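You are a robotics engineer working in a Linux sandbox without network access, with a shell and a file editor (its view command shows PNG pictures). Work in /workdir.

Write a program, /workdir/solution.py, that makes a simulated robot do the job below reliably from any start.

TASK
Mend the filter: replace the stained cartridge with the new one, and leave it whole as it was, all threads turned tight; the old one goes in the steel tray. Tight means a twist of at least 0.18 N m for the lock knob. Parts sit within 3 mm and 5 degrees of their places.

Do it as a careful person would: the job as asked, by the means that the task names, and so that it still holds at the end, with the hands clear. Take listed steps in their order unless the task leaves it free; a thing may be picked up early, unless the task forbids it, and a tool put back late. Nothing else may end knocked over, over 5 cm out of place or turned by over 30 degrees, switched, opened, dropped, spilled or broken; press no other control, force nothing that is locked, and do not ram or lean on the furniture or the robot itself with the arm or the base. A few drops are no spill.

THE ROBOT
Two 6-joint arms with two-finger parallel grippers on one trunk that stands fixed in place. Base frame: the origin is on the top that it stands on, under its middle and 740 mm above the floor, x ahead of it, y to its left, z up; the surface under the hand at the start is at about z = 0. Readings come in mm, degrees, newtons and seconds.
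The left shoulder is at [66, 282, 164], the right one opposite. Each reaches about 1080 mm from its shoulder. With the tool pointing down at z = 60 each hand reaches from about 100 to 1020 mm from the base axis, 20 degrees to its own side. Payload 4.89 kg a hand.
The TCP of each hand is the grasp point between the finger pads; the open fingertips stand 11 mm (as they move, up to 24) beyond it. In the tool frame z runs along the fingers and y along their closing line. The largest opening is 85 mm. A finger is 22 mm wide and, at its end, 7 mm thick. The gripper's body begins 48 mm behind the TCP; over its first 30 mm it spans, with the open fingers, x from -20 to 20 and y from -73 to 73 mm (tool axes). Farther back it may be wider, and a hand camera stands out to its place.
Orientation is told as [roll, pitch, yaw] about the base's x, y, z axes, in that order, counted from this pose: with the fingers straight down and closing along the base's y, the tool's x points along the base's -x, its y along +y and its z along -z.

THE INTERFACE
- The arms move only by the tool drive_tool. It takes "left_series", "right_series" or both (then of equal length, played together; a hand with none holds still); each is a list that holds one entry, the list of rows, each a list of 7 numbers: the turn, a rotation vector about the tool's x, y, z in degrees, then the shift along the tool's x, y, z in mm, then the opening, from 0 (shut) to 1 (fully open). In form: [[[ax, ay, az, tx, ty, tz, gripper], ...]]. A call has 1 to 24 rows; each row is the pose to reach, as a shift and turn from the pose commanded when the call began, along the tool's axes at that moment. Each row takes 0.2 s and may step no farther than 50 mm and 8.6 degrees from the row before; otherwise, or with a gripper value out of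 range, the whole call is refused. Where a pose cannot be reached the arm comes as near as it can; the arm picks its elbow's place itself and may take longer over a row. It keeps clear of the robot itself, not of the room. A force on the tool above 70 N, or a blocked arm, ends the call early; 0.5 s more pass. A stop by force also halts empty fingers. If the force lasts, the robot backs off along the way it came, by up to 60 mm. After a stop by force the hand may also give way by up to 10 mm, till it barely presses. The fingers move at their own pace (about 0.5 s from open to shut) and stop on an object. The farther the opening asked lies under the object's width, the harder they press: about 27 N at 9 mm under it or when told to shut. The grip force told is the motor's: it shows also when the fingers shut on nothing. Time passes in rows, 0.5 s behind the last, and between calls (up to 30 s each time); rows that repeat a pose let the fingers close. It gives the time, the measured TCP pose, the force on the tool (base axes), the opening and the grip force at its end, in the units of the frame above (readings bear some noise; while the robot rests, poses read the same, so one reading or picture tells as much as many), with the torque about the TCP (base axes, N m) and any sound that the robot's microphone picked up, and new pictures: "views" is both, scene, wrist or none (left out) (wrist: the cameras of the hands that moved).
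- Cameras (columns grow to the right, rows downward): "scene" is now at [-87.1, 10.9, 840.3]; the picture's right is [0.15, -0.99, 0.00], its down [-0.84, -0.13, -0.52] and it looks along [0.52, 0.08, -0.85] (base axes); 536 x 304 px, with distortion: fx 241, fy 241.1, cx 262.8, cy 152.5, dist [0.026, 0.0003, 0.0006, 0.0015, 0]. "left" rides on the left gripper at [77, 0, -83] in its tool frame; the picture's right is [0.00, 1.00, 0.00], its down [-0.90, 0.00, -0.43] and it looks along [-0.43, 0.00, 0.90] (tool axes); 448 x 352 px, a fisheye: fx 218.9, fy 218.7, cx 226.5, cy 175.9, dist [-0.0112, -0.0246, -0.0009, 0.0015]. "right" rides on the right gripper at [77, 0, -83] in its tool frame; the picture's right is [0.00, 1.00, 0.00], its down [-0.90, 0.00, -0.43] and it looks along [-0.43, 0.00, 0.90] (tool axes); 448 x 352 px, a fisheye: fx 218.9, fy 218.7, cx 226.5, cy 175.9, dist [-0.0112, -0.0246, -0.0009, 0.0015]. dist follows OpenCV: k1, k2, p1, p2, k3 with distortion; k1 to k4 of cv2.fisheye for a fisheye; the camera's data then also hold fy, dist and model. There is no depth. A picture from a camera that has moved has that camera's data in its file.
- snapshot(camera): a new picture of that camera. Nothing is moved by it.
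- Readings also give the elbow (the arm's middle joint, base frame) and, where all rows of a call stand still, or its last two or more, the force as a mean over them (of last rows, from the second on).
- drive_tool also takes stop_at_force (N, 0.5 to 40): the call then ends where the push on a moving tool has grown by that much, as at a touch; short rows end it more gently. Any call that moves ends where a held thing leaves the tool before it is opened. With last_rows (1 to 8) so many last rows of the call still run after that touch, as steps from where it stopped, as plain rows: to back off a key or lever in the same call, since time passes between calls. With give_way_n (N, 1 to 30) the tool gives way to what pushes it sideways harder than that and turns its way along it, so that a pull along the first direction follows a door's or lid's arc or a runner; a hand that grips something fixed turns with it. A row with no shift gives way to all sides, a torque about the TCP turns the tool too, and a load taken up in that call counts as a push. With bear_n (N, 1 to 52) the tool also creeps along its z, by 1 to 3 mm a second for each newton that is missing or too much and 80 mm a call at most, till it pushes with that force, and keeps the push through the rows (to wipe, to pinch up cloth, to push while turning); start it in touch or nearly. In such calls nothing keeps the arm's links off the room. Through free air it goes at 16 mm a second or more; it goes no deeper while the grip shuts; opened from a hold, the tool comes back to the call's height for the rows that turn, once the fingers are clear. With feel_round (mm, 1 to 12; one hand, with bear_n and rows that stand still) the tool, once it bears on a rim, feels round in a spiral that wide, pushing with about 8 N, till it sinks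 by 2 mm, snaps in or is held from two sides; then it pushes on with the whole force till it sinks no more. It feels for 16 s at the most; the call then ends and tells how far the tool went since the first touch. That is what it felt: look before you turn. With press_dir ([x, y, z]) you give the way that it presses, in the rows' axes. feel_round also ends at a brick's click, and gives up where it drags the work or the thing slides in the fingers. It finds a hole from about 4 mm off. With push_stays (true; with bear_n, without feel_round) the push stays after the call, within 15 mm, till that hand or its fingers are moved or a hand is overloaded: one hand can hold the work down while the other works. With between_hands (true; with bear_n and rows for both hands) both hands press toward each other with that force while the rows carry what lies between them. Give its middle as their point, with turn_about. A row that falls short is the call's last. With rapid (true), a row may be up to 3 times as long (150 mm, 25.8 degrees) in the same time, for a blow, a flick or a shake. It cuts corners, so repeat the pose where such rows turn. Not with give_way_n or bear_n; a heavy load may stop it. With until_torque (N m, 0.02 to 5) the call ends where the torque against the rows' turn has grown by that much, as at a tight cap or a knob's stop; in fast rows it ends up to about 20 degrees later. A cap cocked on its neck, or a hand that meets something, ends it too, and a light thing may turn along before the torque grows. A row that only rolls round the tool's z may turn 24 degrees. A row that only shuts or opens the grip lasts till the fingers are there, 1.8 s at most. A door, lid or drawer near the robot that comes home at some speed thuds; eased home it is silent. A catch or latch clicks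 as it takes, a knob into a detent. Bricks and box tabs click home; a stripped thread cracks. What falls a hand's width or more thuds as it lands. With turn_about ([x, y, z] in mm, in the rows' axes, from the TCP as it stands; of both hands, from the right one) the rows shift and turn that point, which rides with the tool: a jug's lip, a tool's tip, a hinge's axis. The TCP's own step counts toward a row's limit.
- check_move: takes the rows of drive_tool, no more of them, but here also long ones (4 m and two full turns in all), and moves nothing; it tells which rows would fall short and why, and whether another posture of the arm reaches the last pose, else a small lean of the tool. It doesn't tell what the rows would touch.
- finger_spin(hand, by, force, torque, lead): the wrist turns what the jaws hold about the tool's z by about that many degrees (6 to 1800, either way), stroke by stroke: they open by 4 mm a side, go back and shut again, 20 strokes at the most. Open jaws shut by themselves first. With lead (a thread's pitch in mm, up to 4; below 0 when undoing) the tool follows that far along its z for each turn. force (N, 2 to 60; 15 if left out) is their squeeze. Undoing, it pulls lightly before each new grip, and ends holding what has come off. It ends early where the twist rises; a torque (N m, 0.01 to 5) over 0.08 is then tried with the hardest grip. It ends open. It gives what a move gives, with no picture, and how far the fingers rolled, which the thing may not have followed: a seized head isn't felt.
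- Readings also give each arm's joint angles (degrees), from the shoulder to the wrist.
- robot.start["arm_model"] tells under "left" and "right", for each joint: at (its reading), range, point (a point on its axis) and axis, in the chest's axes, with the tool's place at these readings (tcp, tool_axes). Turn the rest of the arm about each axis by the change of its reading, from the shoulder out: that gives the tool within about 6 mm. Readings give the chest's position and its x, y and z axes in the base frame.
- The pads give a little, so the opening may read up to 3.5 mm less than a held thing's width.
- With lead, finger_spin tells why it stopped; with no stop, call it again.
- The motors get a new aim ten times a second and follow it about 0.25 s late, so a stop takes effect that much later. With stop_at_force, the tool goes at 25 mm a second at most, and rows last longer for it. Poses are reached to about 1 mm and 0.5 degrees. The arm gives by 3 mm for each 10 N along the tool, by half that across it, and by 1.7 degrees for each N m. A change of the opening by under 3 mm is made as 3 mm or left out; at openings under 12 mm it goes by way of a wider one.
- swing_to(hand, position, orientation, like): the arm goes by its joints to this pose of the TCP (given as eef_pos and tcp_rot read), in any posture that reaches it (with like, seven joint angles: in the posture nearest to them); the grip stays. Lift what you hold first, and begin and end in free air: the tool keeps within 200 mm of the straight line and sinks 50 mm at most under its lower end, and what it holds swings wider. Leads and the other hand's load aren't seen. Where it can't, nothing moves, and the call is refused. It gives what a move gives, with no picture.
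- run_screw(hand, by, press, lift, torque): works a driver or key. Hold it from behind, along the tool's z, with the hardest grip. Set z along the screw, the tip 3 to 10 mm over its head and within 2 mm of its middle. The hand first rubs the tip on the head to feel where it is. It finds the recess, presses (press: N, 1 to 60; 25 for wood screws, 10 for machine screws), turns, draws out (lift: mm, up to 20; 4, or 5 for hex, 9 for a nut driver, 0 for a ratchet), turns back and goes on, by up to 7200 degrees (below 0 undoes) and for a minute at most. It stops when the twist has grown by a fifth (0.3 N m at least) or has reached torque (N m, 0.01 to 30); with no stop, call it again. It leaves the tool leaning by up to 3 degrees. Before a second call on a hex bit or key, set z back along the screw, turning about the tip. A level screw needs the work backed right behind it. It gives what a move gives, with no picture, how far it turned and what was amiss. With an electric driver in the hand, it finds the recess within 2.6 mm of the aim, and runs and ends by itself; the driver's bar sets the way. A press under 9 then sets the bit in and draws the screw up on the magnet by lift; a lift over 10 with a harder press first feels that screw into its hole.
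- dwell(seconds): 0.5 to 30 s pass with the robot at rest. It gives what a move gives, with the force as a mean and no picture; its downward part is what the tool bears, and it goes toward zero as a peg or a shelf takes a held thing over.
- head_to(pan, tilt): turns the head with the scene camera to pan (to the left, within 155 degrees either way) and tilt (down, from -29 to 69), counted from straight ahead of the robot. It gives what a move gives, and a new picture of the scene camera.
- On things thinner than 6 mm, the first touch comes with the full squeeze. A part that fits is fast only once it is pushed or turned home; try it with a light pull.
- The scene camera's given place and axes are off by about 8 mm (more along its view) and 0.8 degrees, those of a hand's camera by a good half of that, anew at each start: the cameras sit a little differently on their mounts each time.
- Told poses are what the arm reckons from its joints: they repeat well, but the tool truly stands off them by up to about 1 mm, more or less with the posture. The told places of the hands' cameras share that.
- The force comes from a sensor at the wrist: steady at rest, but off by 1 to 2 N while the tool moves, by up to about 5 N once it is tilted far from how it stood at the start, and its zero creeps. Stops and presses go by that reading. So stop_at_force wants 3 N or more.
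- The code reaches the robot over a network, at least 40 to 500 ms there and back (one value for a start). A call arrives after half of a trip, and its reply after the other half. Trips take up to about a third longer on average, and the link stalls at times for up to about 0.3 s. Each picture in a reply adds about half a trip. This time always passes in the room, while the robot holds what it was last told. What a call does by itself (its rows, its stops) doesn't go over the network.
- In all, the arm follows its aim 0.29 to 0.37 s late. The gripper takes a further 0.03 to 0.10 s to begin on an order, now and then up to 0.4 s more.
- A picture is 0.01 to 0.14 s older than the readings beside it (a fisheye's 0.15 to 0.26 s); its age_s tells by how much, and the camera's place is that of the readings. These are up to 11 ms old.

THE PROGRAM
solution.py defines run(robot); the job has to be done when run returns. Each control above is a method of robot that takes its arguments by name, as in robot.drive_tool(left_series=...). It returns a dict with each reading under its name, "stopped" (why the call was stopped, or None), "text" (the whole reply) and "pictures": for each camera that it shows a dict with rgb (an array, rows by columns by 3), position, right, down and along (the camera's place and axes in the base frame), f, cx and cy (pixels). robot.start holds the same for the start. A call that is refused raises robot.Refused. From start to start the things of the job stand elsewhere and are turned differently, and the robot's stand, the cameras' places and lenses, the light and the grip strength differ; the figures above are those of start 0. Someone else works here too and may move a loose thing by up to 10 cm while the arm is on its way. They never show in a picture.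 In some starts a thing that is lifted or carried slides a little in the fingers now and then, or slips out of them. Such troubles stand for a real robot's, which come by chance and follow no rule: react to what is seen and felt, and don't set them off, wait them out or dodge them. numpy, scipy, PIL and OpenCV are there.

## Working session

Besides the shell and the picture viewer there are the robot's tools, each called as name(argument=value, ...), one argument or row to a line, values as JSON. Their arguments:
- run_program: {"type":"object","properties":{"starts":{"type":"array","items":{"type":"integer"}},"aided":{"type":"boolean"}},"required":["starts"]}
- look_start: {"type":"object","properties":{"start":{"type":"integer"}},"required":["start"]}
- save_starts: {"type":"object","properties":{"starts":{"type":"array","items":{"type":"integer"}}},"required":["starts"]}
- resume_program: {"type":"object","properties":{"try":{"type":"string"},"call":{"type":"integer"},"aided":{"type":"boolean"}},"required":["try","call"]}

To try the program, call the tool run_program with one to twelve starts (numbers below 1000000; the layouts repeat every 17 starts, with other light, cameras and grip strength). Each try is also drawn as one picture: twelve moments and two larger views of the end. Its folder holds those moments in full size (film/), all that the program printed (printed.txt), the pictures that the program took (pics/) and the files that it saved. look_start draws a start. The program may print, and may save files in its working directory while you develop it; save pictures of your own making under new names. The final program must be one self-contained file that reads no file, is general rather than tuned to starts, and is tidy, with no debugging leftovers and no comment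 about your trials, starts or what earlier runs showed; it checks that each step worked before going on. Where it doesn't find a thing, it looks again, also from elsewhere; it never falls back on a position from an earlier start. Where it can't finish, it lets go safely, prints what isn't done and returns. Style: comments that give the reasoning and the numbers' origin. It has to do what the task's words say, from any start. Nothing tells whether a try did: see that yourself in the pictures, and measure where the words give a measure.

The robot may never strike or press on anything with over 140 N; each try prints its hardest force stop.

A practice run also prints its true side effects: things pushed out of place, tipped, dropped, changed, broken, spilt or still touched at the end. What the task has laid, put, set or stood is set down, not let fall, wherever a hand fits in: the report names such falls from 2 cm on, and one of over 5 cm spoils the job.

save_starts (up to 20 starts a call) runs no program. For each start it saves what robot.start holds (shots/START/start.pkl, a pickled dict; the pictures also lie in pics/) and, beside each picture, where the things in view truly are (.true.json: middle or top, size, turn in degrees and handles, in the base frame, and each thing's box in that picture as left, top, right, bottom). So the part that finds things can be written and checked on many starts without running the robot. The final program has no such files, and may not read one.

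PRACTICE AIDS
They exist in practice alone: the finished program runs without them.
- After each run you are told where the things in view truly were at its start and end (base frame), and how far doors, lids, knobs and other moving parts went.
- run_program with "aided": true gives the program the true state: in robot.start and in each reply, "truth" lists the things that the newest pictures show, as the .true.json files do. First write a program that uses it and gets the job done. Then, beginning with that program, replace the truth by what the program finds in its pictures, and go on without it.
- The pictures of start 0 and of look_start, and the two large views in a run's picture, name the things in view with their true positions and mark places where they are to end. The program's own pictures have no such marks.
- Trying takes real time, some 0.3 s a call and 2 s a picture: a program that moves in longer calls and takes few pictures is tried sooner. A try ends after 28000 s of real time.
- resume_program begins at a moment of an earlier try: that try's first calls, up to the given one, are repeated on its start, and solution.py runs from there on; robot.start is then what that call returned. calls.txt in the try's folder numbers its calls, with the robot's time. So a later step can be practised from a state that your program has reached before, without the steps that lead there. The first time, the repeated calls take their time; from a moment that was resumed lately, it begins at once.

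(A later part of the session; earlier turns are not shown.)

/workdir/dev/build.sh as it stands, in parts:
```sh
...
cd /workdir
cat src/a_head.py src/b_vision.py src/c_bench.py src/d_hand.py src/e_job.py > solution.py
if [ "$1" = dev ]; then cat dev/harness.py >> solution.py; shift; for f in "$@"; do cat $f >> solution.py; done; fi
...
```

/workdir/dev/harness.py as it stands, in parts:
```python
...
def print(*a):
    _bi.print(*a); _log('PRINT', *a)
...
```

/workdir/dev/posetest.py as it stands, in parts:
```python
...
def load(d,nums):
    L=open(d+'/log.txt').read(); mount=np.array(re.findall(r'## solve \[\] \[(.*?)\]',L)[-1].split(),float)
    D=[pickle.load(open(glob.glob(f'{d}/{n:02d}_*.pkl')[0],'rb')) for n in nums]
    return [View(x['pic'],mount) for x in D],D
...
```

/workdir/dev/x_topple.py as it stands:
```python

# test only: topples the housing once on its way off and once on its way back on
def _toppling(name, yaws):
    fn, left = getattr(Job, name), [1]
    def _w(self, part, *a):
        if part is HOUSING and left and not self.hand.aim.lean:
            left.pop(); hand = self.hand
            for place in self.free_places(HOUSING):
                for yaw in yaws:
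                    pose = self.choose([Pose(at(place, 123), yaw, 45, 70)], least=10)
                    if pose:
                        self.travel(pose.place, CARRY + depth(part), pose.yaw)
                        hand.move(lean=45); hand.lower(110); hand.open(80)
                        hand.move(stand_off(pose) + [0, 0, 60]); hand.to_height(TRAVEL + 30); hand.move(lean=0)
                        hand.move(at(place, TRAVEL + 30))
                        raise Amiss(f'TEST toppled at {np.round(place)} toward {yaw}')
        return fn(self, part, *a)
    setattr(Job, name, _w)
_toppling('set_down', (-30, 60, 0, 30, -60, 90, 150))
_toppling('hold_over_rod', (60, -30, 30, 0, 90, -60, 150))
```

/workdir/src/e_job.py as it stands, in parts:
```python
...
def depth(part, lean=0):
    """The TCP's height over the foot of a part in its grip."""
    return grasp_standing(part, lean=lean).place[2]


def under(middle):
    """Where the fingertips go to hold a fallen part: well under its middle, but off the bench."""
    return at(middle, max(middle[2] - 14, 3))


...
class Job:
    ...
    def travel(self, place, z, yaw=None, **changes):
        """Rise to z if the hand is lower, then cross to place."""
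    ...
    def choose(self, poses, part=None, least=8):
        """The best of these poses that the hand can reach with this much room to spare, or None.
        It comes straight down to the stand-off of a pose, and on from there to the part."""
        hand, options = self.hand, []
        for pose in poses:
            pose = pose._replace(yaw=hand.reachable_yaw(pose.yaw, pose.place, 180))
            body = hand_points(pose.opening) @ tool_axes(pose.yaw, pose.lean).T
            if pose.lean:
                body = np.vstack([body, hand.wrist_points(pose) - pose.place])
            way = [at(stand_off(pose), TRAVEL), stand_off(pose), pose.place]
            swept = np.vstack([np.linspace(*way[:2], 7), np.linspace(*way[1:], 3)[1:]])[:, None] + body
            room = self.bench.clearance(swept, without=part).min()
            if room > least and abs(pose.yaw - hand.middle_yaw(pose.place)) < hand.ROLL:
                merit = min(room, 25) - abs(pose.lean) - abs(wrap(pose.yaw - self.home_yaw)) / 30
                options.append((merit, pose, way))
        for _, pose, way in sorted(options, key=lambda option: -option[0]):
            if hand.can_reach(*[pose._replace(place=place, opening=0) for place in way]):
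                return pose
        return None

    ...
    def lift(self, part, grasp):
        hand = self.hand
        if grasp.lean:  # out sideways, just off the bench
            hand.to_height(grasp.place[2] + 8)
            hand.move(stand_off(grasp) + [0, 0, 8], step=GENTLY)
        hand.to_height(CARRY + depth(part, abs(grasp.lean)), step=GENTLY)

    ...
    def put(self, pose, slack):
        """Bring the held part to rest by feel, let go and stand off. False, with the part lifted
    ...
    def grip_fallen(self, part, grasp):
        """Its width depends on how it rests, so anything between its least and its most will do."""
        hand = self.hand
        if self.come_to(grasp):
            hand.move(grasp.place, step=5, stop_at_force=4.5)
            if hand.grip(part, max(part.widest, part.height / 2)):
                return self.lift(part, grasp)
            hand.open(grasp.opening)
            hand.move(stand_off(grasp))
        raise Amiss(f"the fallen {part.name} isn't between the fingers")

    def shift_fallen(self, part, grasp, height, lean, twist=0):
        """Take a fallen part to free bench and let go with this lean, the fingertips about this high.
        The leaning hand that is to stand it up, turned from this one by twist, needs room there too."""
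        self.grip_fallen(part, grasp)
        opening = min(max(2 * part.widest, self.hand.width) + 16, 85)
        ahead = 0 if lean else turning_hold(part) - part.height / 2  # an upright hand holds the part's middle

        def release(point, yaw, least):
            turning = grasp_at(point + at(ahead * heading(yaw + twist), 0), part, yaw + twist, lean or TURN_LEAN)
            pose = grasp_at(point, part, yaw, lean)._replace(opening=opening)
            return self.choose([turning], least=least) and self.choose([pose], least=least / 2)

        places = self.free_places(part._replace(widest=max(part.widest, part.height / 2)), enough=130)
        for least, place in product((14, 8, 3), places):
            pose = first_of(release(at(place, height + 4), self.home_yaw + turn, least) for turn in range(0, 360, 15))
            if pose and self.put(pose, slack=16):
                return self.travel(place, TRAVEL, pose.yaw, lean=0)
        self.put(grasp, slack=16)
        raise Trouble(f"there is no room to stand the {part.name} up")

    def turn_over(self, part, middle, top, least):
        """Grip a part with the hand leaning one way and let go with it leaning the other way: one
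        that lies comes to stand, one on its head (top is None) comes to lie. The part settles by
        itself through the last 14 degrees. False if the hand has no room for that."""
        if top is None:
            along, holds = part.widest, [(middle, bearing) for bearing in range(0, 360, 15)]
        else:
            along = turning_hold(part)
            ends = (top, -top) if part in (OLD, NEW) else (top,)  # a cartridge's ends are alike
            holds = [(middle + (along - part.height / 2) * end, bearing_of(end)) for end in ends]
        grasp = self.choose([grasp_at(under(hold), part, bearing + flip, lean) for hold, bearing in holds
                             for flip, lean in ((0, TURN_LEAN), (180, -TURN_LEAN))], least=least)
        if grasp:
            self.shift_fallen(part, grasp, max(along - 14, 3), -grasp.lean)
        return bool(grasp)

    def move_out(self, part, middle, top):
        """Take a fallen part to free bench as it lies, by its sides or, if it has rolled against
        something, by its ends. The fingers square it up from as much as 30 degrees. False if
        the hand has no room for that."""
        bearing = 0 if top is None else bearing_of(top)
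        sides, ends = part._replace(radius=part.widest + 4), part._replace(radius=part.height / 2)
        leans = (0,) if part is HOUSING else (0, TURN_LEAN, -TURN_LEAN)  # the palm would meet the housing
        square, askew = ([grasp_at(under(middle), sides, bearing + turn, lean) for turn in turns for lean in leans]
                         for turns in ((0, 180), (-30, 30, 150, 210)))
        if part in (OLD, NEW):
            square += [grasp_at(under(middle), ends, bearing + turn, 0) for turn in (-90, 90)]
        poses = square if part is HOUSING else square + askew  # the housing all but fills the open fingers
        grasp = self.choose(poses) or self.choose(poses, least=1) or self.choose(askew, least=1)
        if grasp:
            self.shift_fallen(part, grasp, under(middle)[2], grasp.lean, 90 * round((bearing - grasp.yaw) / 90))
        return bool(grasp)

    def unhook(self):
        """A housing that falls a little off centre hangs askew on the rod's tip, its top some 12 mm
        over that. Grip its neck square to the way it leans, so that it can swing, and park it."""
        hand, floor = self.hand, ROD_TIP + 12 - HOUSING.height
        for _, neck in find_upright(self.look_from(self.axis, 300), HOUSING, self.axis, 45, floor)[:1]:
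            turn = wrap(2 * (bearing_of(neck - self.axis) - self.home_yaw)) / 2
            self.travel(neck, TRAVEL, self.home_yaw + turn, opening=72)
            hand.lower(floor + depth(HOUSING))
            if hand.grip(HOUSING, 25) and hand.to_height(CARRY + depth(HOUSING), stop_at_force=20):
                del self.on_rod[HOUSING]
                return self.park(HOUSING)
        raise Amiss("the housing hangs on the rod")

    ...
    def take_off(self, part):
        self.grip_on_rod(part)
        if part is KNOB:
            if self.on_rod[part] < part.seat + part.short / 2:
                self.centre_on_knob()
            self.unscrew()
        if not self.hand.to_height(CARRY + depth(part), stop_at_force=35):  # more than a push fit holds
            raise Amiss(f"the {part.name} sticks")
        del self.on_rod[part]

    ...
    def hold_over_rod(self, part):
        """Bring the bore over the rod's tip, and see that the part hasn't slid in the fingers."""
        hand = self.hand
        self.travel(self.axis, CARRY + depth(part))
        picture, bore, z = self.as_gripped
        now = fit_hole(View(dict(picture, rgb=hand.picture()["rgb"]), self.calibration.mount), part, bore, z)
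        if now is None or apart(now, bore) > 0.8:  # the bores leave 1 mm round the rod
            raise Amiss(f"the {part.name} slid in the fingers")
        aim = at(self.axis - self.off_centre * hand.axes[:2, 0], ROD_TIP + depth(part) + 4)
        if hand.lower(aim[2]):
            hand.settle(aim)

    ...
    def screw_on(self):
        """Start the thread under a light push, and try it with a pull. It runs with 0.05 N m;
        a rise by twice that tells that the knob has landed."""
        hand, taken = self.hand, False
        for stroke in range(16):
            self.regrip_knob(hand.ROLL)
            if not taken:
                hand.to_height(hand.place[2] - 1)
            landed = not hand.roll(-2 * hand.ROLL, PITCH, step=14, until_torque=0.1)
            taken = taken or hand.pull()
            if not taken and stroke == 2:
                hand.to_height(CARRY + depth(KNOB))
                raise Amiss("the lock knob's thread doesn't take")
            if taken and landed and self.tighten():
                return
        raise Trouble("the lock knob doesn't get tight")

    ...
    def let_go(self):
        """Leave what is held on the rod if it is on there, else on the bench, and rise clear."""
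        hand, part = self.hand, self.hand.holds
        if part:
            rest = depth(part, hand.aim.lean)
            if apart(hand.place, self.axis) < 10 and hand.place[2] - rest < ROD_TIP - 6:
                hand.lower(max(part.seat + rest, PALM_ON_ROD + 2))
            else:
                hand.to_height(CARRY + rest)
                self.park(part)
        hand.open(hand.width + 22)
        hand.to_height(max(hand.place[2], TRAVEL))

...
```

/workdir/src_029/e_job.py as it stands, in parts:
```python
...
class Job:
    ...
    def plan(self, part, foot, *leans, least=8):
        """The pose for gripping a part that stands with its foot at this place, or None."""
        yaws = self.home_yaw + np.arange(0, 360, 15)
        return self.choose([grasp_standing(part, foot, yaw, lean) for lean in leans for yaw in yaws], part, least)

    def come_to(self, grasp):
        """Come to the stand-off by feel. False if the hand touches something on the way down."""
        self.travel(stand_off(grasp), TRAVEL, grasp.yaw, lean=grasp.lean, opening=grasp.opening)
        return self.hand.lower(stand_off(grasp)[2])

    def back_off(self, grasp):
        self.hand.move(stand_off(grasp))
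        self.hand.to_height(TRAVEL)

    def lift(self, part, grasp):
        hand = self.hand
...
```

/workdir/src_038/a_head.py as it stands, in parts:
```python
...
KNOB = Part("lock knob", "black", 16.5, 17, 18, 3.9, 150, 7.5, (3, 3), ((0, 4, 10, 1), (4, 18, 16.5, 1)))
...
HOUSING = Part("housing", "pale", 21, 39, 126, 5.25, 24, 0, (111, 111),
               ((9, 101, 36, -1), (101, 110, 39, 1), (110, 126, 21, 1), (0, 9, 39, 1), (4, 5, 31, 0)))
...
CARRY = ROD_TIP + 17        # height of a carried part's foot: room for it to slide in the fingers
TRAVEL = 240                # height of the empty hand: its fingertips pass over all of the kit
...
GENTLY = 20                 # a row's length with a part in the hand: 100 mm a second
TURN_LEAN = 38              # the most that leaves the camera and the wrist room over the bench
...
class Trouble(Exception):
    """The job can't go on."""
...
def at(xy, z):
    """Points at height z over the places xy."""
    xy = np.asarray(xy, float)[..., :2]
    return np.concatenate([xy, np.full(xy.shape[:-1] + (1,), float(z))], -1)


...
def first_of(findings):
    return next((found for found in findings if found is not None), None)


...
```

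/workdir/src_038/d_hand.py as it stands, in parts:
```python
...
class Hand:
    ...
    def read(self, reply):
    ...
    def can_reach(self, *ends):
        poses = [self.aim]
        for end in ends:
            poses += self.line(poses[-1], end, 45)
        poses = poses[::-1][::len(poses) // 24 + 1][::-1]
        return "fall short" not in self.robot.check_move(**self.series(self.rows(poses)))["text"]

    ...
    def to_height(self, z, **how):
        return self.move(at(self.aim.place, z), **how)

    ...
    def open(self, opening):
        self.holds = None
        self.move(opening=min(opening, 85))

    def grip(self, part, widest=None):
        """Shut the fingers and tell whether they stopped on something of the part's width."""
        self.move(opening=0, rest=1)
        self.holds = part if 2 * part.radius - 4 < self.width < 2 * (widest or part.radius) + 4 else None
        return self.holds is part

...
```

```bash
cd /workdir; for s in 91 120 94; do echo "=== $s"; n=$(grep -n "PRINT Trying again: the left arm fell" runs/040_start$s/log.txt | head -1 | cut -d: -f1); sed -n "$((n-9)),$((n+5))p" runs/040_start$s/log.txt | cut -c1-330; done
```

```text
=== 91
 211 recover/stand_up/turn_over/choose/can_reach every row is in reach
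 212 recover/stand_up/turn_over/shift_fallen/grip_fallen/come_to/travel t=443.2 p=[211.9, 133.4, 239.4] r=[0.0, 0.3, 92.8] F=[0.0, -0.2, -0.5] M=-0.02 w=85.2   
 213 recover/stand_up/turn_over/shift_fallen/grip_fallen/come_to/travel t=445.1 p=[153.1, 12.8, 240.1] r=[-0.2, -38.2, 64.1] F=[0.1, 0.7, -1.0] M=-0.02 w=64.4   
 214 recover/stand_up/turn_over/shift_fallen/grip_fallen/come_to/lower t=453.5 p=[153.0, 13.5, 49.1] r=[-0.2, -38.1, 64.2] F=[-0.2, 0.1, 0.3] M=-0.03 w=64.4   
 215 recover/stand_up/turn_over/shift_fallen/grip_fallen t=457.2 p=[184.3, 76.3, 48.7] r=[-0.2, -38.0, 64.2] F=[-0.3, 0.1, -0.6] M=-0.02 w=64.4   
 216 recover/stand_up/turn_over/shift_fallen/grip_fallen/grip t=459.0 p=[184.3, 76.8, 48.7] r=[-0.3, -38.1, 64.2] F=[-0.3, 0.0, -0.8] M=0.0 w=40.5   
 217 recover/stand_up/turn_over/shift_fallen/grip_fallen/lift t=460.0 p=[184.2, 77.0, 57.1] r=[-0.3, -38.0, 64.2] F=[-0.1, 0.3, -2.0] M=-0.03 w=40.5   HELD housing [28.8, 63.0, -10.1] tilt 90
 218 recover/stand_up/turn_over/shift_fallen/grip_fallen/lift t=461.6 p=[153.2, 13.2, 57.1] r=[-0.2, -38.0, 64.2] F=[0.3, 1.0, -1.9] M=-0.02 w=40.5   HELD housing [28.8, 62.8, -10.1] tilt 90
 219 recover/stand_up/turn_over/shift_fallen/grip_fallen/lift t=464.7 p=[153.7, 14.2, 287.5] r=[0.1, -38.1, 64.4] F=[-0.2, 0.2, -2.2] M=-0.04 w=40.5   HELD housing [28.3, 62.8, -10.5] tilt 90
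PRINT Trying again: the left arm fell short of its aim.
 220 recover/let_go t=465.7 p=[153.7, 14.1, 287.4] r=[0.0, -38.1, 64.4] F=[-0.2, 0.2, -2.0] M=-0.03 w=40.5   HELD housing [28.3, 62.9, -10.4] tilt 90
PRINT Trying again: the left arm fell short of its aim.
 221 recover/let_go t=466.6 p=[153.7, 14.0, 287.4] r=[0.0, -38.1, 64.4] F=[-0.1, 0.3, -2.0] M=-0.03 w=40.5   HELD housing [28.3, 63.0, -10.4] tilt 90
PRINT Trying again: the left arm fell short of its aim.
 222 recover/let_go t=467.6 p=[153.7, 14.0, 287.4] r=[0.0, -38.1, 64.4] F=[-0.3, 0.2, -1.9] M=-0.05 w=40.5   HELD housing [28.3, 63.0, -10.4] tilt 90
=== 120
 444 recover/stand_up/turn_over/choose/can_reach every row is in reach
 445 recover/stand_up/turn_over/shift_fallen/grip_fallen/come_to/travel t=883.0 p=[180.4, 135.1, 239.5] r=[-0.2, 0.1, 86.5] F=[0.4, 0.3, -0.8] M=0.01 w=85.0   
 446 recover/stand_up/turn_over/shift_fallen/grip_fallen/come_to/travel t=884.7 p=[144.1, 6.4, 239.8] r=[-0.4, -38.2, 74.6] F=[-0.6, 0.5, 0.2] M=-0.04 w=64.4   
 447 recover/stand_up/turn_over/shift_fallen/grip_fallen/come_to/lower t=893.0 p=[144.9, 7.1, 49.5] r=[-0.2, -38.1, 74.6] F=[-0.8, 0.0, 0.4] M=-0.03 w=64.4   
 448 recover/stand_up/turn_over/shift_fallen/grip_fallen t=896.4 p=[164.2, 74.5, 49.3] r=[-0.2, -38.1, 74.6] F=[-0.7, -0.4, 0.0] M=-0.02 w=64.4   
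 449 recover/stand_up/turn_over/shift_fallen/grip_fallen/grip t=898.3 p=[164.1, 74.4, 49.3] r=[-0.1, -38.1, 74.6] F=[-0.6, -0.2, 0.0] M=-0.03 w=40.9   
 450 recover/stand_up/turn_over/shift_fallen/grip_fallen/lift t=899.2 p=[164.2, 74.3, 56.4] r=[-0.2, -37.9, 74.6] F=[-0.7, 0.0, -1.3] M=-0.04 w=40.9   HELD housing [18.8, 66.7, -10.4] tilt 90
 451 recover/stand_up/turn_over/shift_fallen/grip_fallen/lift t=900.7 p=[144.4, 6.9, 56.6] r=[-0.1, -38.0, 74.6] F=[-0.6, 0.2, -0.6] M=-0.04 w=40.9   HELD housing [18.6, 67.1, -10.6] tilt 90
 452 recover/stand_up/turn_over/shift_fallen/grip_fallen/lift t=903.8 p=[143.6, 7.3, 274.5] r=[-0.1, -38.0, 74.6] F=[-0.9, -0.1, -1.2] M=-0.06 w=40.9   HELD housing [18.4, 66.7, -11.5] tilt 90
PRINT Trying again: the left arm fell short of its aim.
 453 recover/let_go t=904.7 p=[143.6, 7.2, 274.4] r=[-0.2, -38.0, 74.6] F=[-0.9, 0.1, -1.3] M=-0.06 w=40.9   HELD housing [18.4, 66.8, -11.4] tilt 90
PRINT Trying again: the left arm fell short of its aim.
 454 recover/let_go t=905.6 p=[143.6, 7.2, 274.4] r=[-0.2, -38.0, 74.6] F=[-0.9, 0.0, -1.2] M=-0.06 w=40.9   HELD housing [18.4, 66.8, -11.4] tilt 90
PRINT Trying again: the left arm fell short of its aim.
 455 recover/let_go t=906.4 p=[143.6, 7.2, 274.4] r=[-0.2, -38.0, 74.6] F=[-0.8, 0.1, -1.3] M=-0.05 w=40.9   HELD housing [18.4, 66.8, -11.4] tilt 90
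=== 94
 400 install/pick/lift t=943.9 p=[301.7, 308.2, 315.0] r=[0.0, 0.1, 3.1] F=[-0.2, -0.9, -1.5] M=-0.02 w=42.0   HELD housing [0.3, 0.8, -70.0] tilt 0
 401 install/choose/can_reach left hand would fall short: row 13, 14, 15, 16 (row 13: joint 3 at its end (1 is at the shoulder); short by 37
 402 install/choose/can_reach every row is in reach
 403 install/travel t=950.7 p=[373.6, -115.6, 314.6] r=[0.2, 0.0, -30.1] F=[-0.1, 0.5, -1.0] M=-0.01 w=42.0   HELD housing [1.4, 0.6, -69.6] tilt 0
 404 install t=953.0 p=[374.3, -115.7, 315.4] r=[0.0, 44.9, -30.2] F=[-0.1, -0.9, -0.6] M=-0.17 w=42.0   HELD housing [-41.3, 24.7, -50.4] tilt 45
 405 install/lower t=962.0 p=[373.8, -116.1, 121.1] r=[0.0, 44.9, -30.2] F=[-0.1, -0.9, -0.6] M=-0.17 w=42.0 TOUCH  HELD housing [-44.8, 27.1, -46.1] tilt 50
 406 install/open t=963.5 p=[373.9, -116.2, 121.3] r=[0.0, 44.9, -30.2] F=[-0.2, -1.2, 0.5] M=-0.19 w=80.4   
 407 install t=965.1 p=[434.0, -150.2, 182.7] r=[0.0, 44.7, -30.2] F=[-0.1, -0.6, 1.0] M=-0.15 w=80.4   
 408 install t=966.5 p=[433.4, -149.1, 237.2] r=[0.0, 44.8, -30.2] F=[0.0, -0.9, 0.8] M=-0.16 w=80.4   
PRINT Trying again: the left arm fell short of its aim.
 409 recover/let_go/open t=967.9 p=[433.3, -148.9, 237.2] r=[0.0, 44.9, -29.9] F=[-0.1, -1.0, 0.7] M=-0.18 w=85.1   
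 410 recover/let_go t=969.3 p=[432.8, -148.8, 239.3] r=[-0.1, 44.8, -29.9] F=[0.0, -1.2, 0.7] M=-0.2 w=85.1   
 411 recover/feel_for/travel t=972.0 p=[354.6, 68.8, 238.6] r=[-0.4, 0.0, 2.8] F=[0.3, -0.5, 0.3] M=-0.01 w=16.0   
 412 recover/feel_for/touch/lower t=975.5 p=[354.9, 68.8, 178.0] r=[-0.2, 0.0, 2.8] F=[-0.4, -0.5, 0.1] M=-0.01 w=16.0   
 413 recover/feel_for/touch/lower t=978.1 p=[354.9, 68.5, 166.3] r=[-0.2, 0.0, 2.8] F=[-0.2, -0.7, 0.7] M=0.02 w=16.0   
```

```bash
cd /workdir && grep -n "fell short" runs/040_start94/log.txt | cut -c1-80 | head -3; n=$(grep -n "PRINT Trying again: the left arm fell" runs/040_start94/log.txt | sed -n 2p | cut -d: -f1); sed -n "$((n-14)),$((n+2))p" runs/040_start94/log.txt | cut -c1-260; echo; grep -h "would fall short" runs/040_start*/log.txt | sed 's/.*(row [0-9]*: //' | cut -c1-45 | sed 's/short by.*//' | sort | uniq -c | sort -rn | head; echo; n=$(grep -n "isn't between the fingers" runs/040_start84/log.txt | head -1 | cut -d: -f1); sed -n "$((n-12)),$((n+1))p" runs/040_start84/log.txt | cut -c1-240; echo;  grep -n "found\|shift_fallen/put/open\|grip_fallen/grip" runs/040_start82/log.txt | cut -c1-200 | sed -n 4,16p
```

```text
570:PRINT Trying again: the left arm fell short of its aim.
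634:PRINT Trying again: the left arm fell short of its aim.
636:PRINT Trying again: the left arm fell short of its aim.
   # fit_hole [housing [335.83 -88.28] 126] -> None
   # find_upright [housing [335.83 -88.28] 20 0] -> []
   # fit_hole [housing [335.83 -88.28] 126] -> None
   # find_lying [[] housing <25>] -> [0.71 [338.13 -89.76  39.  ] [ 0.87 -0.5   0.  ]]
PRINT   found housing [338. -90.  39.] [ 0.9 -0.5  0. ] TRUE [339.0, -88.0, 39.0] tilt 90
 444 recover/stand_up/turn_over/choose/can_reach every row is in reach
 445 recover/stand_up/turn_over/shift_fallen/grip_fallen/come_to/travel t=1037.1 p=[335.9, -87.9, 240.1] r=[-0.2, 0.1, 92.9] F=[0.1, -0.6, -0.3] M=-0.02 w=85.1   
 446 recover/stand_up/turn_over/shift_fallen/grip_fallen/come_to/travel t=1041.6 p=[453.3, -155.9, 241.2] r=[-0.5, 37.7, -30.0] F=[-0.4, -1.0, 0.9] M=-0.15 w=64.4   
 447 recover/stand_up/turn_over/shift_fallen/grip_fallen/come_to/lower t=1050.2 p=[453.6, -156.0, 49.2] r=[-0.4, 37.8, -29.9] F=[-0.3, -0.8, 0.6] M=-0.13 w=64.4   
 448 recover/stand_up/turn_over/shift_fallen/grip_fallen t=1054.3 p=[392.9, -121.6, 48.8] r=[-0.4, 37.8, -29.9] F=[0.3, -1.8, 0.3] M=-0.18 w=64.4   
 449 recover/stand_up/turn_over/shift_fallen/grip_fallen/grip t=1056.8 p=[393.0, -121.6, 48.9] r=[-0.1, 37.9, -29.7] F=[-0.1, -0.8, 0.5] M=-0.11 w=41.7   
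 450 recover/stand_up/turn_over/shift_fallen/grip_fallen/lift t=1058.0 p=[392.8, -121.4, 56.6] r=[-0.1, 37.8, -29.7] F=[-0.1, -1.1, -0.8] M=-0.18 w=41.7   HELD housing [-58.8, 34.4, -9.6] tilt 90
 451 recover/stand_up/turn_over/shift_fallen/grip_fallen/lift t=1059.8 p=[453.2, -156.3, 57.1] r=[-0.1, 37.9, -29.7] F=[-0.8, -0.7, -0.6] M=-0.14 w=41.7   HELD housing [-59.2, 35.3, -10.1] tilt 90
 452 recover/stand_up/turn_over/shift_fallen/grip_fallen/lift t=1063.1 p=[452.1, -155.2, 256.9] r=[-0.2, 37.7, -29.7] F=[-0.3, -1.4, -1.1] M=-0.19 w=41.7   HELD housing [-59.1, 35.2, -9.9] tilt 90
PRINT Trying again: the left arm fell short of its aim.
 453 recover/let_go t=1064.3 p=[452.0, -153.7, 261.8] r=[-0.3, 37.4, -29.7] F=[-0.2, -0.9, -1.0] M=-0.16 w=41.7   HELD housing [-59.0, 34.7, -10.8] tilt 90
PRINT Trying again: the left arm fell short of its aim.

     97 joint 6 at its end (1 is at the shoulder); sh
     29 the arm would meet the other arm; 
      4 the arm would meet the robot's body; 
      4 the arm would meet the other arm; shor
      4 the arm would m
      3 joint 3 at its end (1 is at the shoulder); sh
      2 the arm would meet the other ar
      2 the arm would meet the othe
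      2 the arm would meet the 
      2 the arm would meet 

   # find_upright [housing [319.2  324.82] 20 0] -> []
   # fit_hole [housing [319.2  324.82] 126] -> None
   # find_lying [[] housing <25>] -> [0.88 [319.37 324.69  39.  ] [ 1.   -0.06  0.  ]]
PRINT   found housing [319. 325.  39.] [ 1.  -0.1  0. ] TRUE [316.0, 325.0, 39.0] tilt 90
 148 recover/stand_up/move_out/choose/can_reach every row is in reach
 149 recover/stand_up/move_out/shift_fallen/grip_fallen/come_to/travel t=319.0 p=[319.0, 325.3, 239.7] r=[0.0, -0.1, -89.9] F=[0.1, 0.1, -0.2] M=-0.04 w=85.2   
 150 recover/stand_up/move_out/shift_fallen/grip_fallen/come_to/travel t=322.2 p=[319.0, 325.4, 239.5] r=[0.0, -0.2, -3.2] F=[-0.1, 0.2, 0.2] M=-0.02 w=85.2   
 151 recover/stand_up/move_out/shift_fallen/grip_fallen/come_to/lower t=329.8 p=[319.5, 324.6, 72.3] r=[0.0, -0.2, -3.3] F=[0.3, 0.0, 1.4] M=-0.02 w=85.2   
 152 recover/stand_up/move_out/shift_fallen/grip_fallen t=332.3 p=[319.8, 324.5, 35.8] r=[0.0, -0.2, -3.3] F=[-0.1, -0.1, 1.2] M=-0.02 w=85.2   
 153 recover/stand_up/move_out/shift_fallen/grip_fallen/grip t=334.2 p=[319.7, 324.4, 36.3] r=[0.0, -0.2, -3.4] F=[0.2, 0.1, 0.9] M=-0.02 w=0.0   
 154 recover/stand_up/move_out/shift_fallen/grip_fallen/open t=335.9 p=[319.7, 324.4, 36.2] r=[0.0, -0.2, -3.3] F=[0.2, 0.3, 1.1] M=-0.02 w=85.2   
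 155 recover/stand_up/move_out/shift_fallen/grip_fallen t=337.0 p=[319.1, 324.6, 72.0] r=[0.0, -0.3, -3.4] F=[0.5, -0.1, 0.1] M=-0.03 w=85.2   
PRINT Trying again: the fallen housing isn't between the fingers.
 156 recover/let_go/open t=338.1 p=[319.2, 324.7, 71.9] r=[0.0, -0.2, -3.4] F=[0.5, 0.0, -0.1] M=-0.02 w=85.2   

248:PRINT   found housing [351. 328.  63.] None TRUE [351.0, 328.0, 63.0] tilt 0
499:PRINT   found housing [456. 316.  39.] [ 1.  -0.1 -0. ] TRUE [453.0, 317.0, 39.0] tilt 90
505: 346 recover/stand_up/move_out/shift_fallen/grip_fallen/grip t=697.1 p=[456.5, 314.7, 36.4] r=[0.1, -0.3, -6.1] F=[0.0, 0.9, -0.2] M=0.04 w=78.1   
515: 356 recover/stand_up/move_out/shift_fallen/put/open t=725.0 p=[369.2, 354.6, 36.5] r=[0.3, -0.1, -131.9] F=[-0.6, 1.0, 0.3] M=0.03 w=85.1   
572:PRINT   found housing [381. 350.  39.] [-0.7 -0.8  0. ] TRUE [382.0, 349.0, 39.0] tilt 90
579: 399 recover/stand_up/move_out/shift_fallen/grip_fallen/grip t=818.5 p=[381.8, 349.4, 36.3] r=[-0.2, 0.1, 49.5] F=[-0.4, 1.2, -0.1] M=0.03 w=78.5   
590: 410 recover/stand_up/move_out/shift_fallen/put/open t=843.2 p=[369.4, 354.6, 36.3] r=[-0.4, 0.1, 63.1] F=[-1.1, 1.0, -0.3] M=0.02 w=85.1   
620:PRINT   found housing [351. 364.  39.] [-0.4 -0.9  0. ] TRUE [351.0, 364.0, 39.0] tilt 90
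627: 436 recover/stand_up/move_out/shift_fallen/grip_fallen/grip t=904.6 p=[351.3, 364.5, 36.6] r=[-0.4, 0.0, 63.5] F=[-0.9, 0.4, -0.8] M=0.03 w=77.5   
642: 451 recover/stand_up/move_out/shift_fallen/put/open t=937.6 p=[329.3, 364.3, 36.7] r=[-0.1, 0.1, 167.9] F=[-0.4, 1.2, -1.0] M=0.03 w=85.1   
701:PRINT   found housing [336. 378.  39.] [ 1.  -0.2 -0. ] TRUE [334.0, 380.0, 39.0] tilt 90
707: 492 recover/stand_up/turn_over/shift_fallen/grip_fallen/grip t=1040.2 p=[398.6, 364.3, 48.9] r=[0.0, 37.9, -12.7] F=[-0.9, 0.2, -0.9] M=0.04 w=40.5   
717: 502 recover/stand_up/turn_over/shift_fallen/put/open t=1064.0 p=[365.7, 351.1, 141.8] r=[-0.2, -38.1, 48.0] F=[-0.2, 0.8, -1.1] M=-0.03 w=85.1   
```

```bash
cd /workdir && python - <<'E'
import pickle,numpy as np
s=pickle.load(open('shots/2/start.pkl','rb'))
m=s['arm_model']['left']
for k,v in m.items(): print(k, np.round(np.array(v),2).tolist() if not isinstance(v,(str,dict)) else v)
print(s['chest position'], s['left_joint angles'])
E
grep -n "turn_over/shift_fallen/put/travel\|turn_over/shift_fallen/grip_fallen/lift" runs/040_start{96,82,83,84}/log.txt | cut -c1-200 | awk '{print $1,$3,$5,$6,$7,$8,$9,$10}' | sed 's/recover.stand_up.turn_over.shift_fallen.//' | head -40
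```

```text
at [-6.91, 6.28, 0.0, 82.72, 88.99, 90.03, -7.01]
range [[-170.0, 170.0], [-95.0, 112.0], [0.0, 0.0], [2.0, 164.0], [-66.0, 273.0], [-170.0, 170.0], [-175.0, 175.0]]
point [[60.0, 420.0, 0.0], [76.6, 283.0, 0.0], [76.6, 283.0, 0.0], [107.0, 418.6, 422.5], [496.1, 465.8, 429.3], [511.4, 339.7, 429.3], [610.6, 351.8, 329.3]]
axis [[0.0, 0.0, -1.0], [-0.12, 0.99, 0.0], [0.0, 0.0, 0.0], [-0.12, 0.99, 0.0], [0.12, -0.99, 0.0], [0.99, 0.12, -0.0], [0.0, -0.0, 1.0]]
runs/040_start96/log.txt:192: grip_fallen/lift p=[195.2, 136.6, 56.6] r=[0.1, 37.9, 61.5]
runs/040_start96/log.txt:193: grip_fallen/lift p=[228.5, 198.1, 57.0] r=[0.2, 38.1, 61.6]
runs/040_start96/log.txt:194: grip_fallen/lift p=[229.0, 198.2, 316.8] r=[0.2, 37.9, 61.6]
runs/040_start96/log.txt:197: put/travel p=[127.7, 135.0, 317.1] r=[-0.2, -37.8, 15.2]
runs/040_start96/log.txt:538: grip_fallen/lift p=[230.9, -60.1, 56.8] r=[0.2, 37.7, -33.2]
runs/040_start96/log.txt:539: grip_fallen/lift p=[289.0, -98.4, 57.3] r=[0.2, 37.7, -33.2]
runs/040_start96/log.txt:540: grip_fallen/lift p=[288.4, -98.7, 316.9] r=[0.2, 37.7, -33.2]
runs/040_start96/log.txt:548: put/travel p=[293.1, -136.2, 317.5] r=[0.0, -34.9, 157.1]
runs/040_start96/log.txt:549: put/travel p=[294.1, -137.4, 316.9] r=[0.1, -37.7, 149.6]
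runs/040_start82/log.txt:209: grip_fallen/lift p=[387.3, 294.9, 56.3] r=[0.0, 38.0, 63.7]
runs/040_start82/log.txt:210: grip_fallen/lift p=[418.6, 357.9, 57.1] r=[0.0, 38.0, 63.7]
runs/040_start82/log.txt:211: grip_fallen/lift p=[418.8, 357.9, 316.9] r=[0.0, 38.0, 63.7]
runs/040_start82/log.txt:214: put/travel p=[324.4, 299.0, 317.6] r=[0.0, -37.8, 48.1]
runs/040_start82/log.txt:708: grip_fallen/lift p=[398.0, 364.3, 57.3] r=[0.0, 37.8, -12.7]
runs/040_start82/log.txt:709: grip_fallen/lift p=[465.7, 348.2, 57.3] r=[0.0, 37.8, -12.7]
runs/040_start82/log.txt:710: grip_fallen/lift p=[464.7, 348.8, 317.6] r=[0.0, 37.6, -12.7]
runs/040_start82/log.txt:713: put/travel p=[318.2, 298.8, 317.2] r=[-0.1, -38.0, 48.0]
runs/040_start82/log.txt:890: grip_fallen/lift p=[392.0, 368.5, 57.4] r=[-0.1, 37.8, 1.8]
runs/040_start82/log.txt:891: grip_fallen/lift p=[462.2, 371.0, 56.7] r=[-0.1, 37.9, 1.8]
runs/040_start82/log.txt:892: grip_fallen/lift p=[461.8, 371.5, 317.5] r=[0.0, 38.1, 1.9]
runs/040_start82/log.txt:895: put/travel p=[318.5, 300.1, 317.6] r=[-0.2, -38.0, 48.0]
runs/040_start83/log.txt:663: grip_fallen/lift p=[325.4, -98.4, 56.6] r=[0.2, -38.0, -15.5]
runs/040_start83/log.txt:664: grip_fallen/lift p=[257.4, -80.2, 57.1] r=[0.2, -38.1, -15.5]
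runs/040_start83/log.txt:665: grip_fallen/lift p=[257.1, -80.4, 317.2] r=[0.2, -38.0, -15.5]
runs/040_start83/log.txt:668: put/travel p=[314.0, -53.3, 317.6] r=[-0.1, 38.2, 104.9]
runs/040_start84/log.txt:357: grip_fallen/lift p=[355.7, 349.3, 56.8] r=[-0.1, 37.7, -118.9]
runs/040_start84/log.txt:358: grip_fallen/lift p=[321.8, 287.9, 56.7] r=[0.0, 37.9, -118.8]
runs/040_start84/log.txt:359: grip_fallen/lift p=[321.4, 287.6, 317.1] r=[0.0, 37.9, -118.8]
runs/040_start84/log.txt:362: put/travel p=[326.1, 303.6, 317.3] r=[0.0, -35.2, 52.7]
runs/040_start84/log.txt:363: put/travel p=[326.4, 304.8, 317.2] r=[-0.4, -38.1, 60.1]
runs/040_start84/log.txt:736: grip_fallen/lift p=[364.9, 333.5, 56.9] r=[-0.4, -38.3, 61.1]
runs/040_start84/log.txt:737: grip_fallen/lift p=[330.2, 271.7, 56.5] r=[-0.4, -38.3, 61.1]
runs/040_start84/log.txt:738: grip_fallen/lift p=[328.5, 270.1, 316.6] r=[-0.3, -38.6, 61.0]
runs/040_start84/log.txt:741: put/travel p=[432.6, 363.8, 318.1] r=[0.6, 37.5, 0.3]Traceback (most recent call last):
    return bound(*args, **kwds)
numpy._core._exceptions._UFuncOutputCastingError: Cannot cast ufunc 'multiply' output from dtype('float64') to dtype('bool') with casting rule 'same_kind'

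During handling of the above exception, another exception occurred:

Traceback (most recent call last):
  File "<stdin>", line 4, in <module>
numpy._core._exceptions._UFuncOutputCastingError: Cannot cast ufunc 'multiply' output from dtype('float64') to dtype('bool') with casting rule 'same_kind'
```

```bash
cd /workdir && python - <<'E'
p='src/e_job.py'; s=open(p).read()
def rep(a,b,n=1):
    global s
    assert s.count(a)==n,(a,s.count(a)); s=s.replace(a,b)
rep('''def under(middle):
''','''def carrying(part, lean=0):
    """The TCP's height at which a part in its grip passes over all of the kit."""
    return CARRY + depth(part, abs(lean))


def under(middle):
''')
rep('''        It comes straight down to the stand-off of a pose, and on from there to the part."""''',
'''        It comes straight down to the stand-off of a pose, and on from there to the part. With the
        part in its grip it has to get higher than without."""''')
rep('''        for _, pose, way in sorted(options, key=lambda option: -option[0]):
            if hand.can_reach(*[pose._replace(place=place, opening=0) for place in way]):''',
'''        for _, pose, way in sorted(options, key=lambda option: -option[0]):
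            way[0] = at(way[0], max(TRAVEL, carrying(part, pose.lean) if part else 0))
            if hand.can_reach(*[pose._replace(place=place, opening=0) for place in way]):''')
rep('hand.to_height(CARRY + depth(part, abs(grasp.lean)), step=GENTLY)','hand.to_height(carrying(part, grasp.lean), step=GENTLY)')
rep('CARRY + depth(HOUSING)','carrying(HOUSING)')
rep('CARRY + depth(KNOB)','carrying(KNOB)')
rep('CARRY + depth(part), stop','carrying(part), stop')
rep('self.travel(self.axis, CARRY + depth(part))','self.travel(self.axis, carrying(part))')
rep('hand.to_height(CARRY + rest)','hand.to_height(carrying(part, hand.aim.lean))')
rep('''            if hand.grip(part, max(part.widest, part.height / 2)):
                return self.lift(part, grasp)
''','''            if hand.grip(part, max(part.widest, part.height / 2)):
                return
''')
rep('self.choose([turning], least=least) and self.choose([pose], least=least / 2)','self.choose([turning], part, least) and self.choose([pose], part, least / 2)')
old=s[s.index("        for least, place in product((14, 8, 3), places):"):s.index("    def turn_over(")]
new='''        yaws = self.home_yaw + np.arange(0, 360, 15)
        try:
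            self.lift(part, grasp)
            for least, place in product((14, 8, 3), places):
                pose = first_of(release(at(place, height + 4), yaw, least) for yaw in yaws)
                if pose and self.put(pose, slack=16):
                    return self.travel(place, TRAVEL, pose.yaw, lean=0)
            raise Trouble(f"there is no room to stand the {part.name} up")
        finally:
            if self.hand.holds:  # it goes back to where it lay
                self.put(grasp, slack=16)

'''
s=s.replace(old,new)
rep("for flip, lean in ((0, TURN_LEAN), (180, -TURN_LEAN))], least=least)","for flip, lean in ((0, TURN_LEAN), (180, -TURN_LEAN))], part, least)")
rep("grasp = self.choose(poses) or self.choose(poses, least=1) or self.choose(askew, least=1)","grasp = self.choose(poses, part) or self.choose(poses, part, least=1) or self.choose(askew, part, least=1)")
open(p,'w').write(s)
E
grep -n "CARRY" src/[a-e]_*.py; awk 'length>120' src/[a-e]_*.py; sed -i 's/45, 70)\], least=10)/45, 70)], part, least=10)/' dev/x_topple.py; dev/build.sh dev dev/x_topple.py; diff src_038/e_job.py src/e_job.py
```

```text
src/a_head.py:48:CARRY = ROD_TIP + 17        # height of a carried part's foot: room for it to slide in the fingers
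src/e_job.py:22:    return CARRY + depth(part, abs(lean))
1578 solution.py
19a20,24
> def carrying(part, lean=0):
>     """The TCP's height at which a part in its grip passes over all of the kit."""
>     return CARRY + depth(part, abs(lean))
> 
> 
24a30,35
> def turning_hold(part):
>     """How far from its foot a lying part is held to stand it up: the fingers' upper corner then
>     comes to where they grip a standing part."""
>     return part.grip[1] + 10
> 
> 
195c206,207
<         It comes straight down to the stand-off of a pose, and on from there to the part."""
---
>         It comes straight down to the stand-off of a pose, and on from there to the part. With the
>         part in its grip it has to get higher than without."""
208a221
>             way[0] = at(way[0], max(TRAVEL, carrying(part, pose.lean) if part else 0))
233c246
<         hand.to_height(CARRY + depth(part, abs(grasp.lean)), step=GENTLY)
---
>         hand.to_height(carrying(part, grasp.lean), step=GENTLY)
397c410
<                 return self.lift(part, grasp)
---
>                 return
403,404c416,417
<         """Take a fallen part to free bench and let go with this lean, the fingertips about this
<         high. A leaning hand that is turned from this one by twist is to have room there too."""
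---
>         """Take a fallen part to free bench and let go with this lean, the fingertips about this high.
>         The leaning hand that is to stand it up, turned from this one by twist, needs room there too."""
406a420,426
>         ahead = 0 if lean else turning_hold(part) - part.height / 2  # an upright hand holds the part's middle
> 
>         def release(point, yaw, least):
>             turning = grasp_at(point + at(ahead * heading(yaw + twist), 0), part, yaw + twist, lean or TURN_LEAN)
>             pose = grasp_at(point, part, yaw, lean)._replace(opening=opening)
>             return self.choose([turning], part, least) and self.choose([pose], part, least / 2)
> 
408,417c428,438
<         for least, place in product((14, 8, 3), places):
<             point = at(place, height + 4)
<             poses = (grasp_at(point, part, yaw, lean)._replace(opening=opening)
<                      for yaw in self.home_yaw + np.arange(0, 360, 15)
<                      if self.choose([grasp_at(point, part, yaw + twist, lean or TURN_LEAN)], least=least))
<             pose = first_of(self.choose([pose], least=least / 2) for pose in poses)
<             if pose and self.put(pose, slack=16):
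<                 return self.travel(place, TRAVEL, pose.yaw, lean=0)
<         self.put(grasp, slack=16)
<         raise Trouble(f"there is no room to stand the {part.name} up")
---
>         yaws = self.home_yaw + np.arange(0, 360, 15)
>         try:
>             self.lift(part, grasp)
>             for least, place in product((14, 8, 3), places):
>                 pose = first_of(release(at(place, height + 4), yaw, least) for yaw in yaws)
>                 if pose and self.put(pose, slack=16):
>                     return self.travel(place, TRAVEL, pose.yaw, lean=0)
>             raise Trouble(f"there is no room to stand the {part.name} up")
>         finally:
>             if self.hand.holds:  # it goes back to where it lay
>                 self.put(grasp, slack=16)
426c447
<             along = part.grip[1] + 10  # the fingers' upper corner then comes to where they grip a standing part
---
>             along = turning_hold(part)
430c451
<                              for flip, lean in ((0, TURN_LEAN), (180, -TURN_LEAN))], least=least)
---
>                              for flip, lean in ((0, TURN_LEAN), (180, -TURN_LEAN))], part, least)
447c468
<         grasp = self.choose(poses) or self.choose(poses, least=1) or self.choose(askew, least=1)
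---
>         grasp = self.choose(poses, part) or self.choose(poses, part, least=1) or self.choose(askew, part, least=1)
460c481
<             if hand.grip(HOUSING, 25) and hand.to_height(CARRY + depth(HOUSING), stop_at_force=20):
---
>             if hand.grip(HOUSING, 25) and hand.to_height(carrying(HOUSING), stop_at_force=20):
538c559
<         if not self.hand.to_height(CARRY + depth(part), stop_at_force=35):  # more than a push fit holds
---
>         if not self.hand.to_height(carrying(part), stop_at_force=35):  # more than a push fit holds
580c601
<         self.travel(self.axis, CARRY + depth(part))
---
>         self.travel(self.axis, carrying(part))
631c652
<                 hand.to_height(CARRY + depth(KNOB))
---
>                 hand.to_height(carrying(KNOB))
670c691
<                 hand.to_height(CARRY + rest)
---
>                 hand.to_height(carrying(part, hand.aim.lean))
```

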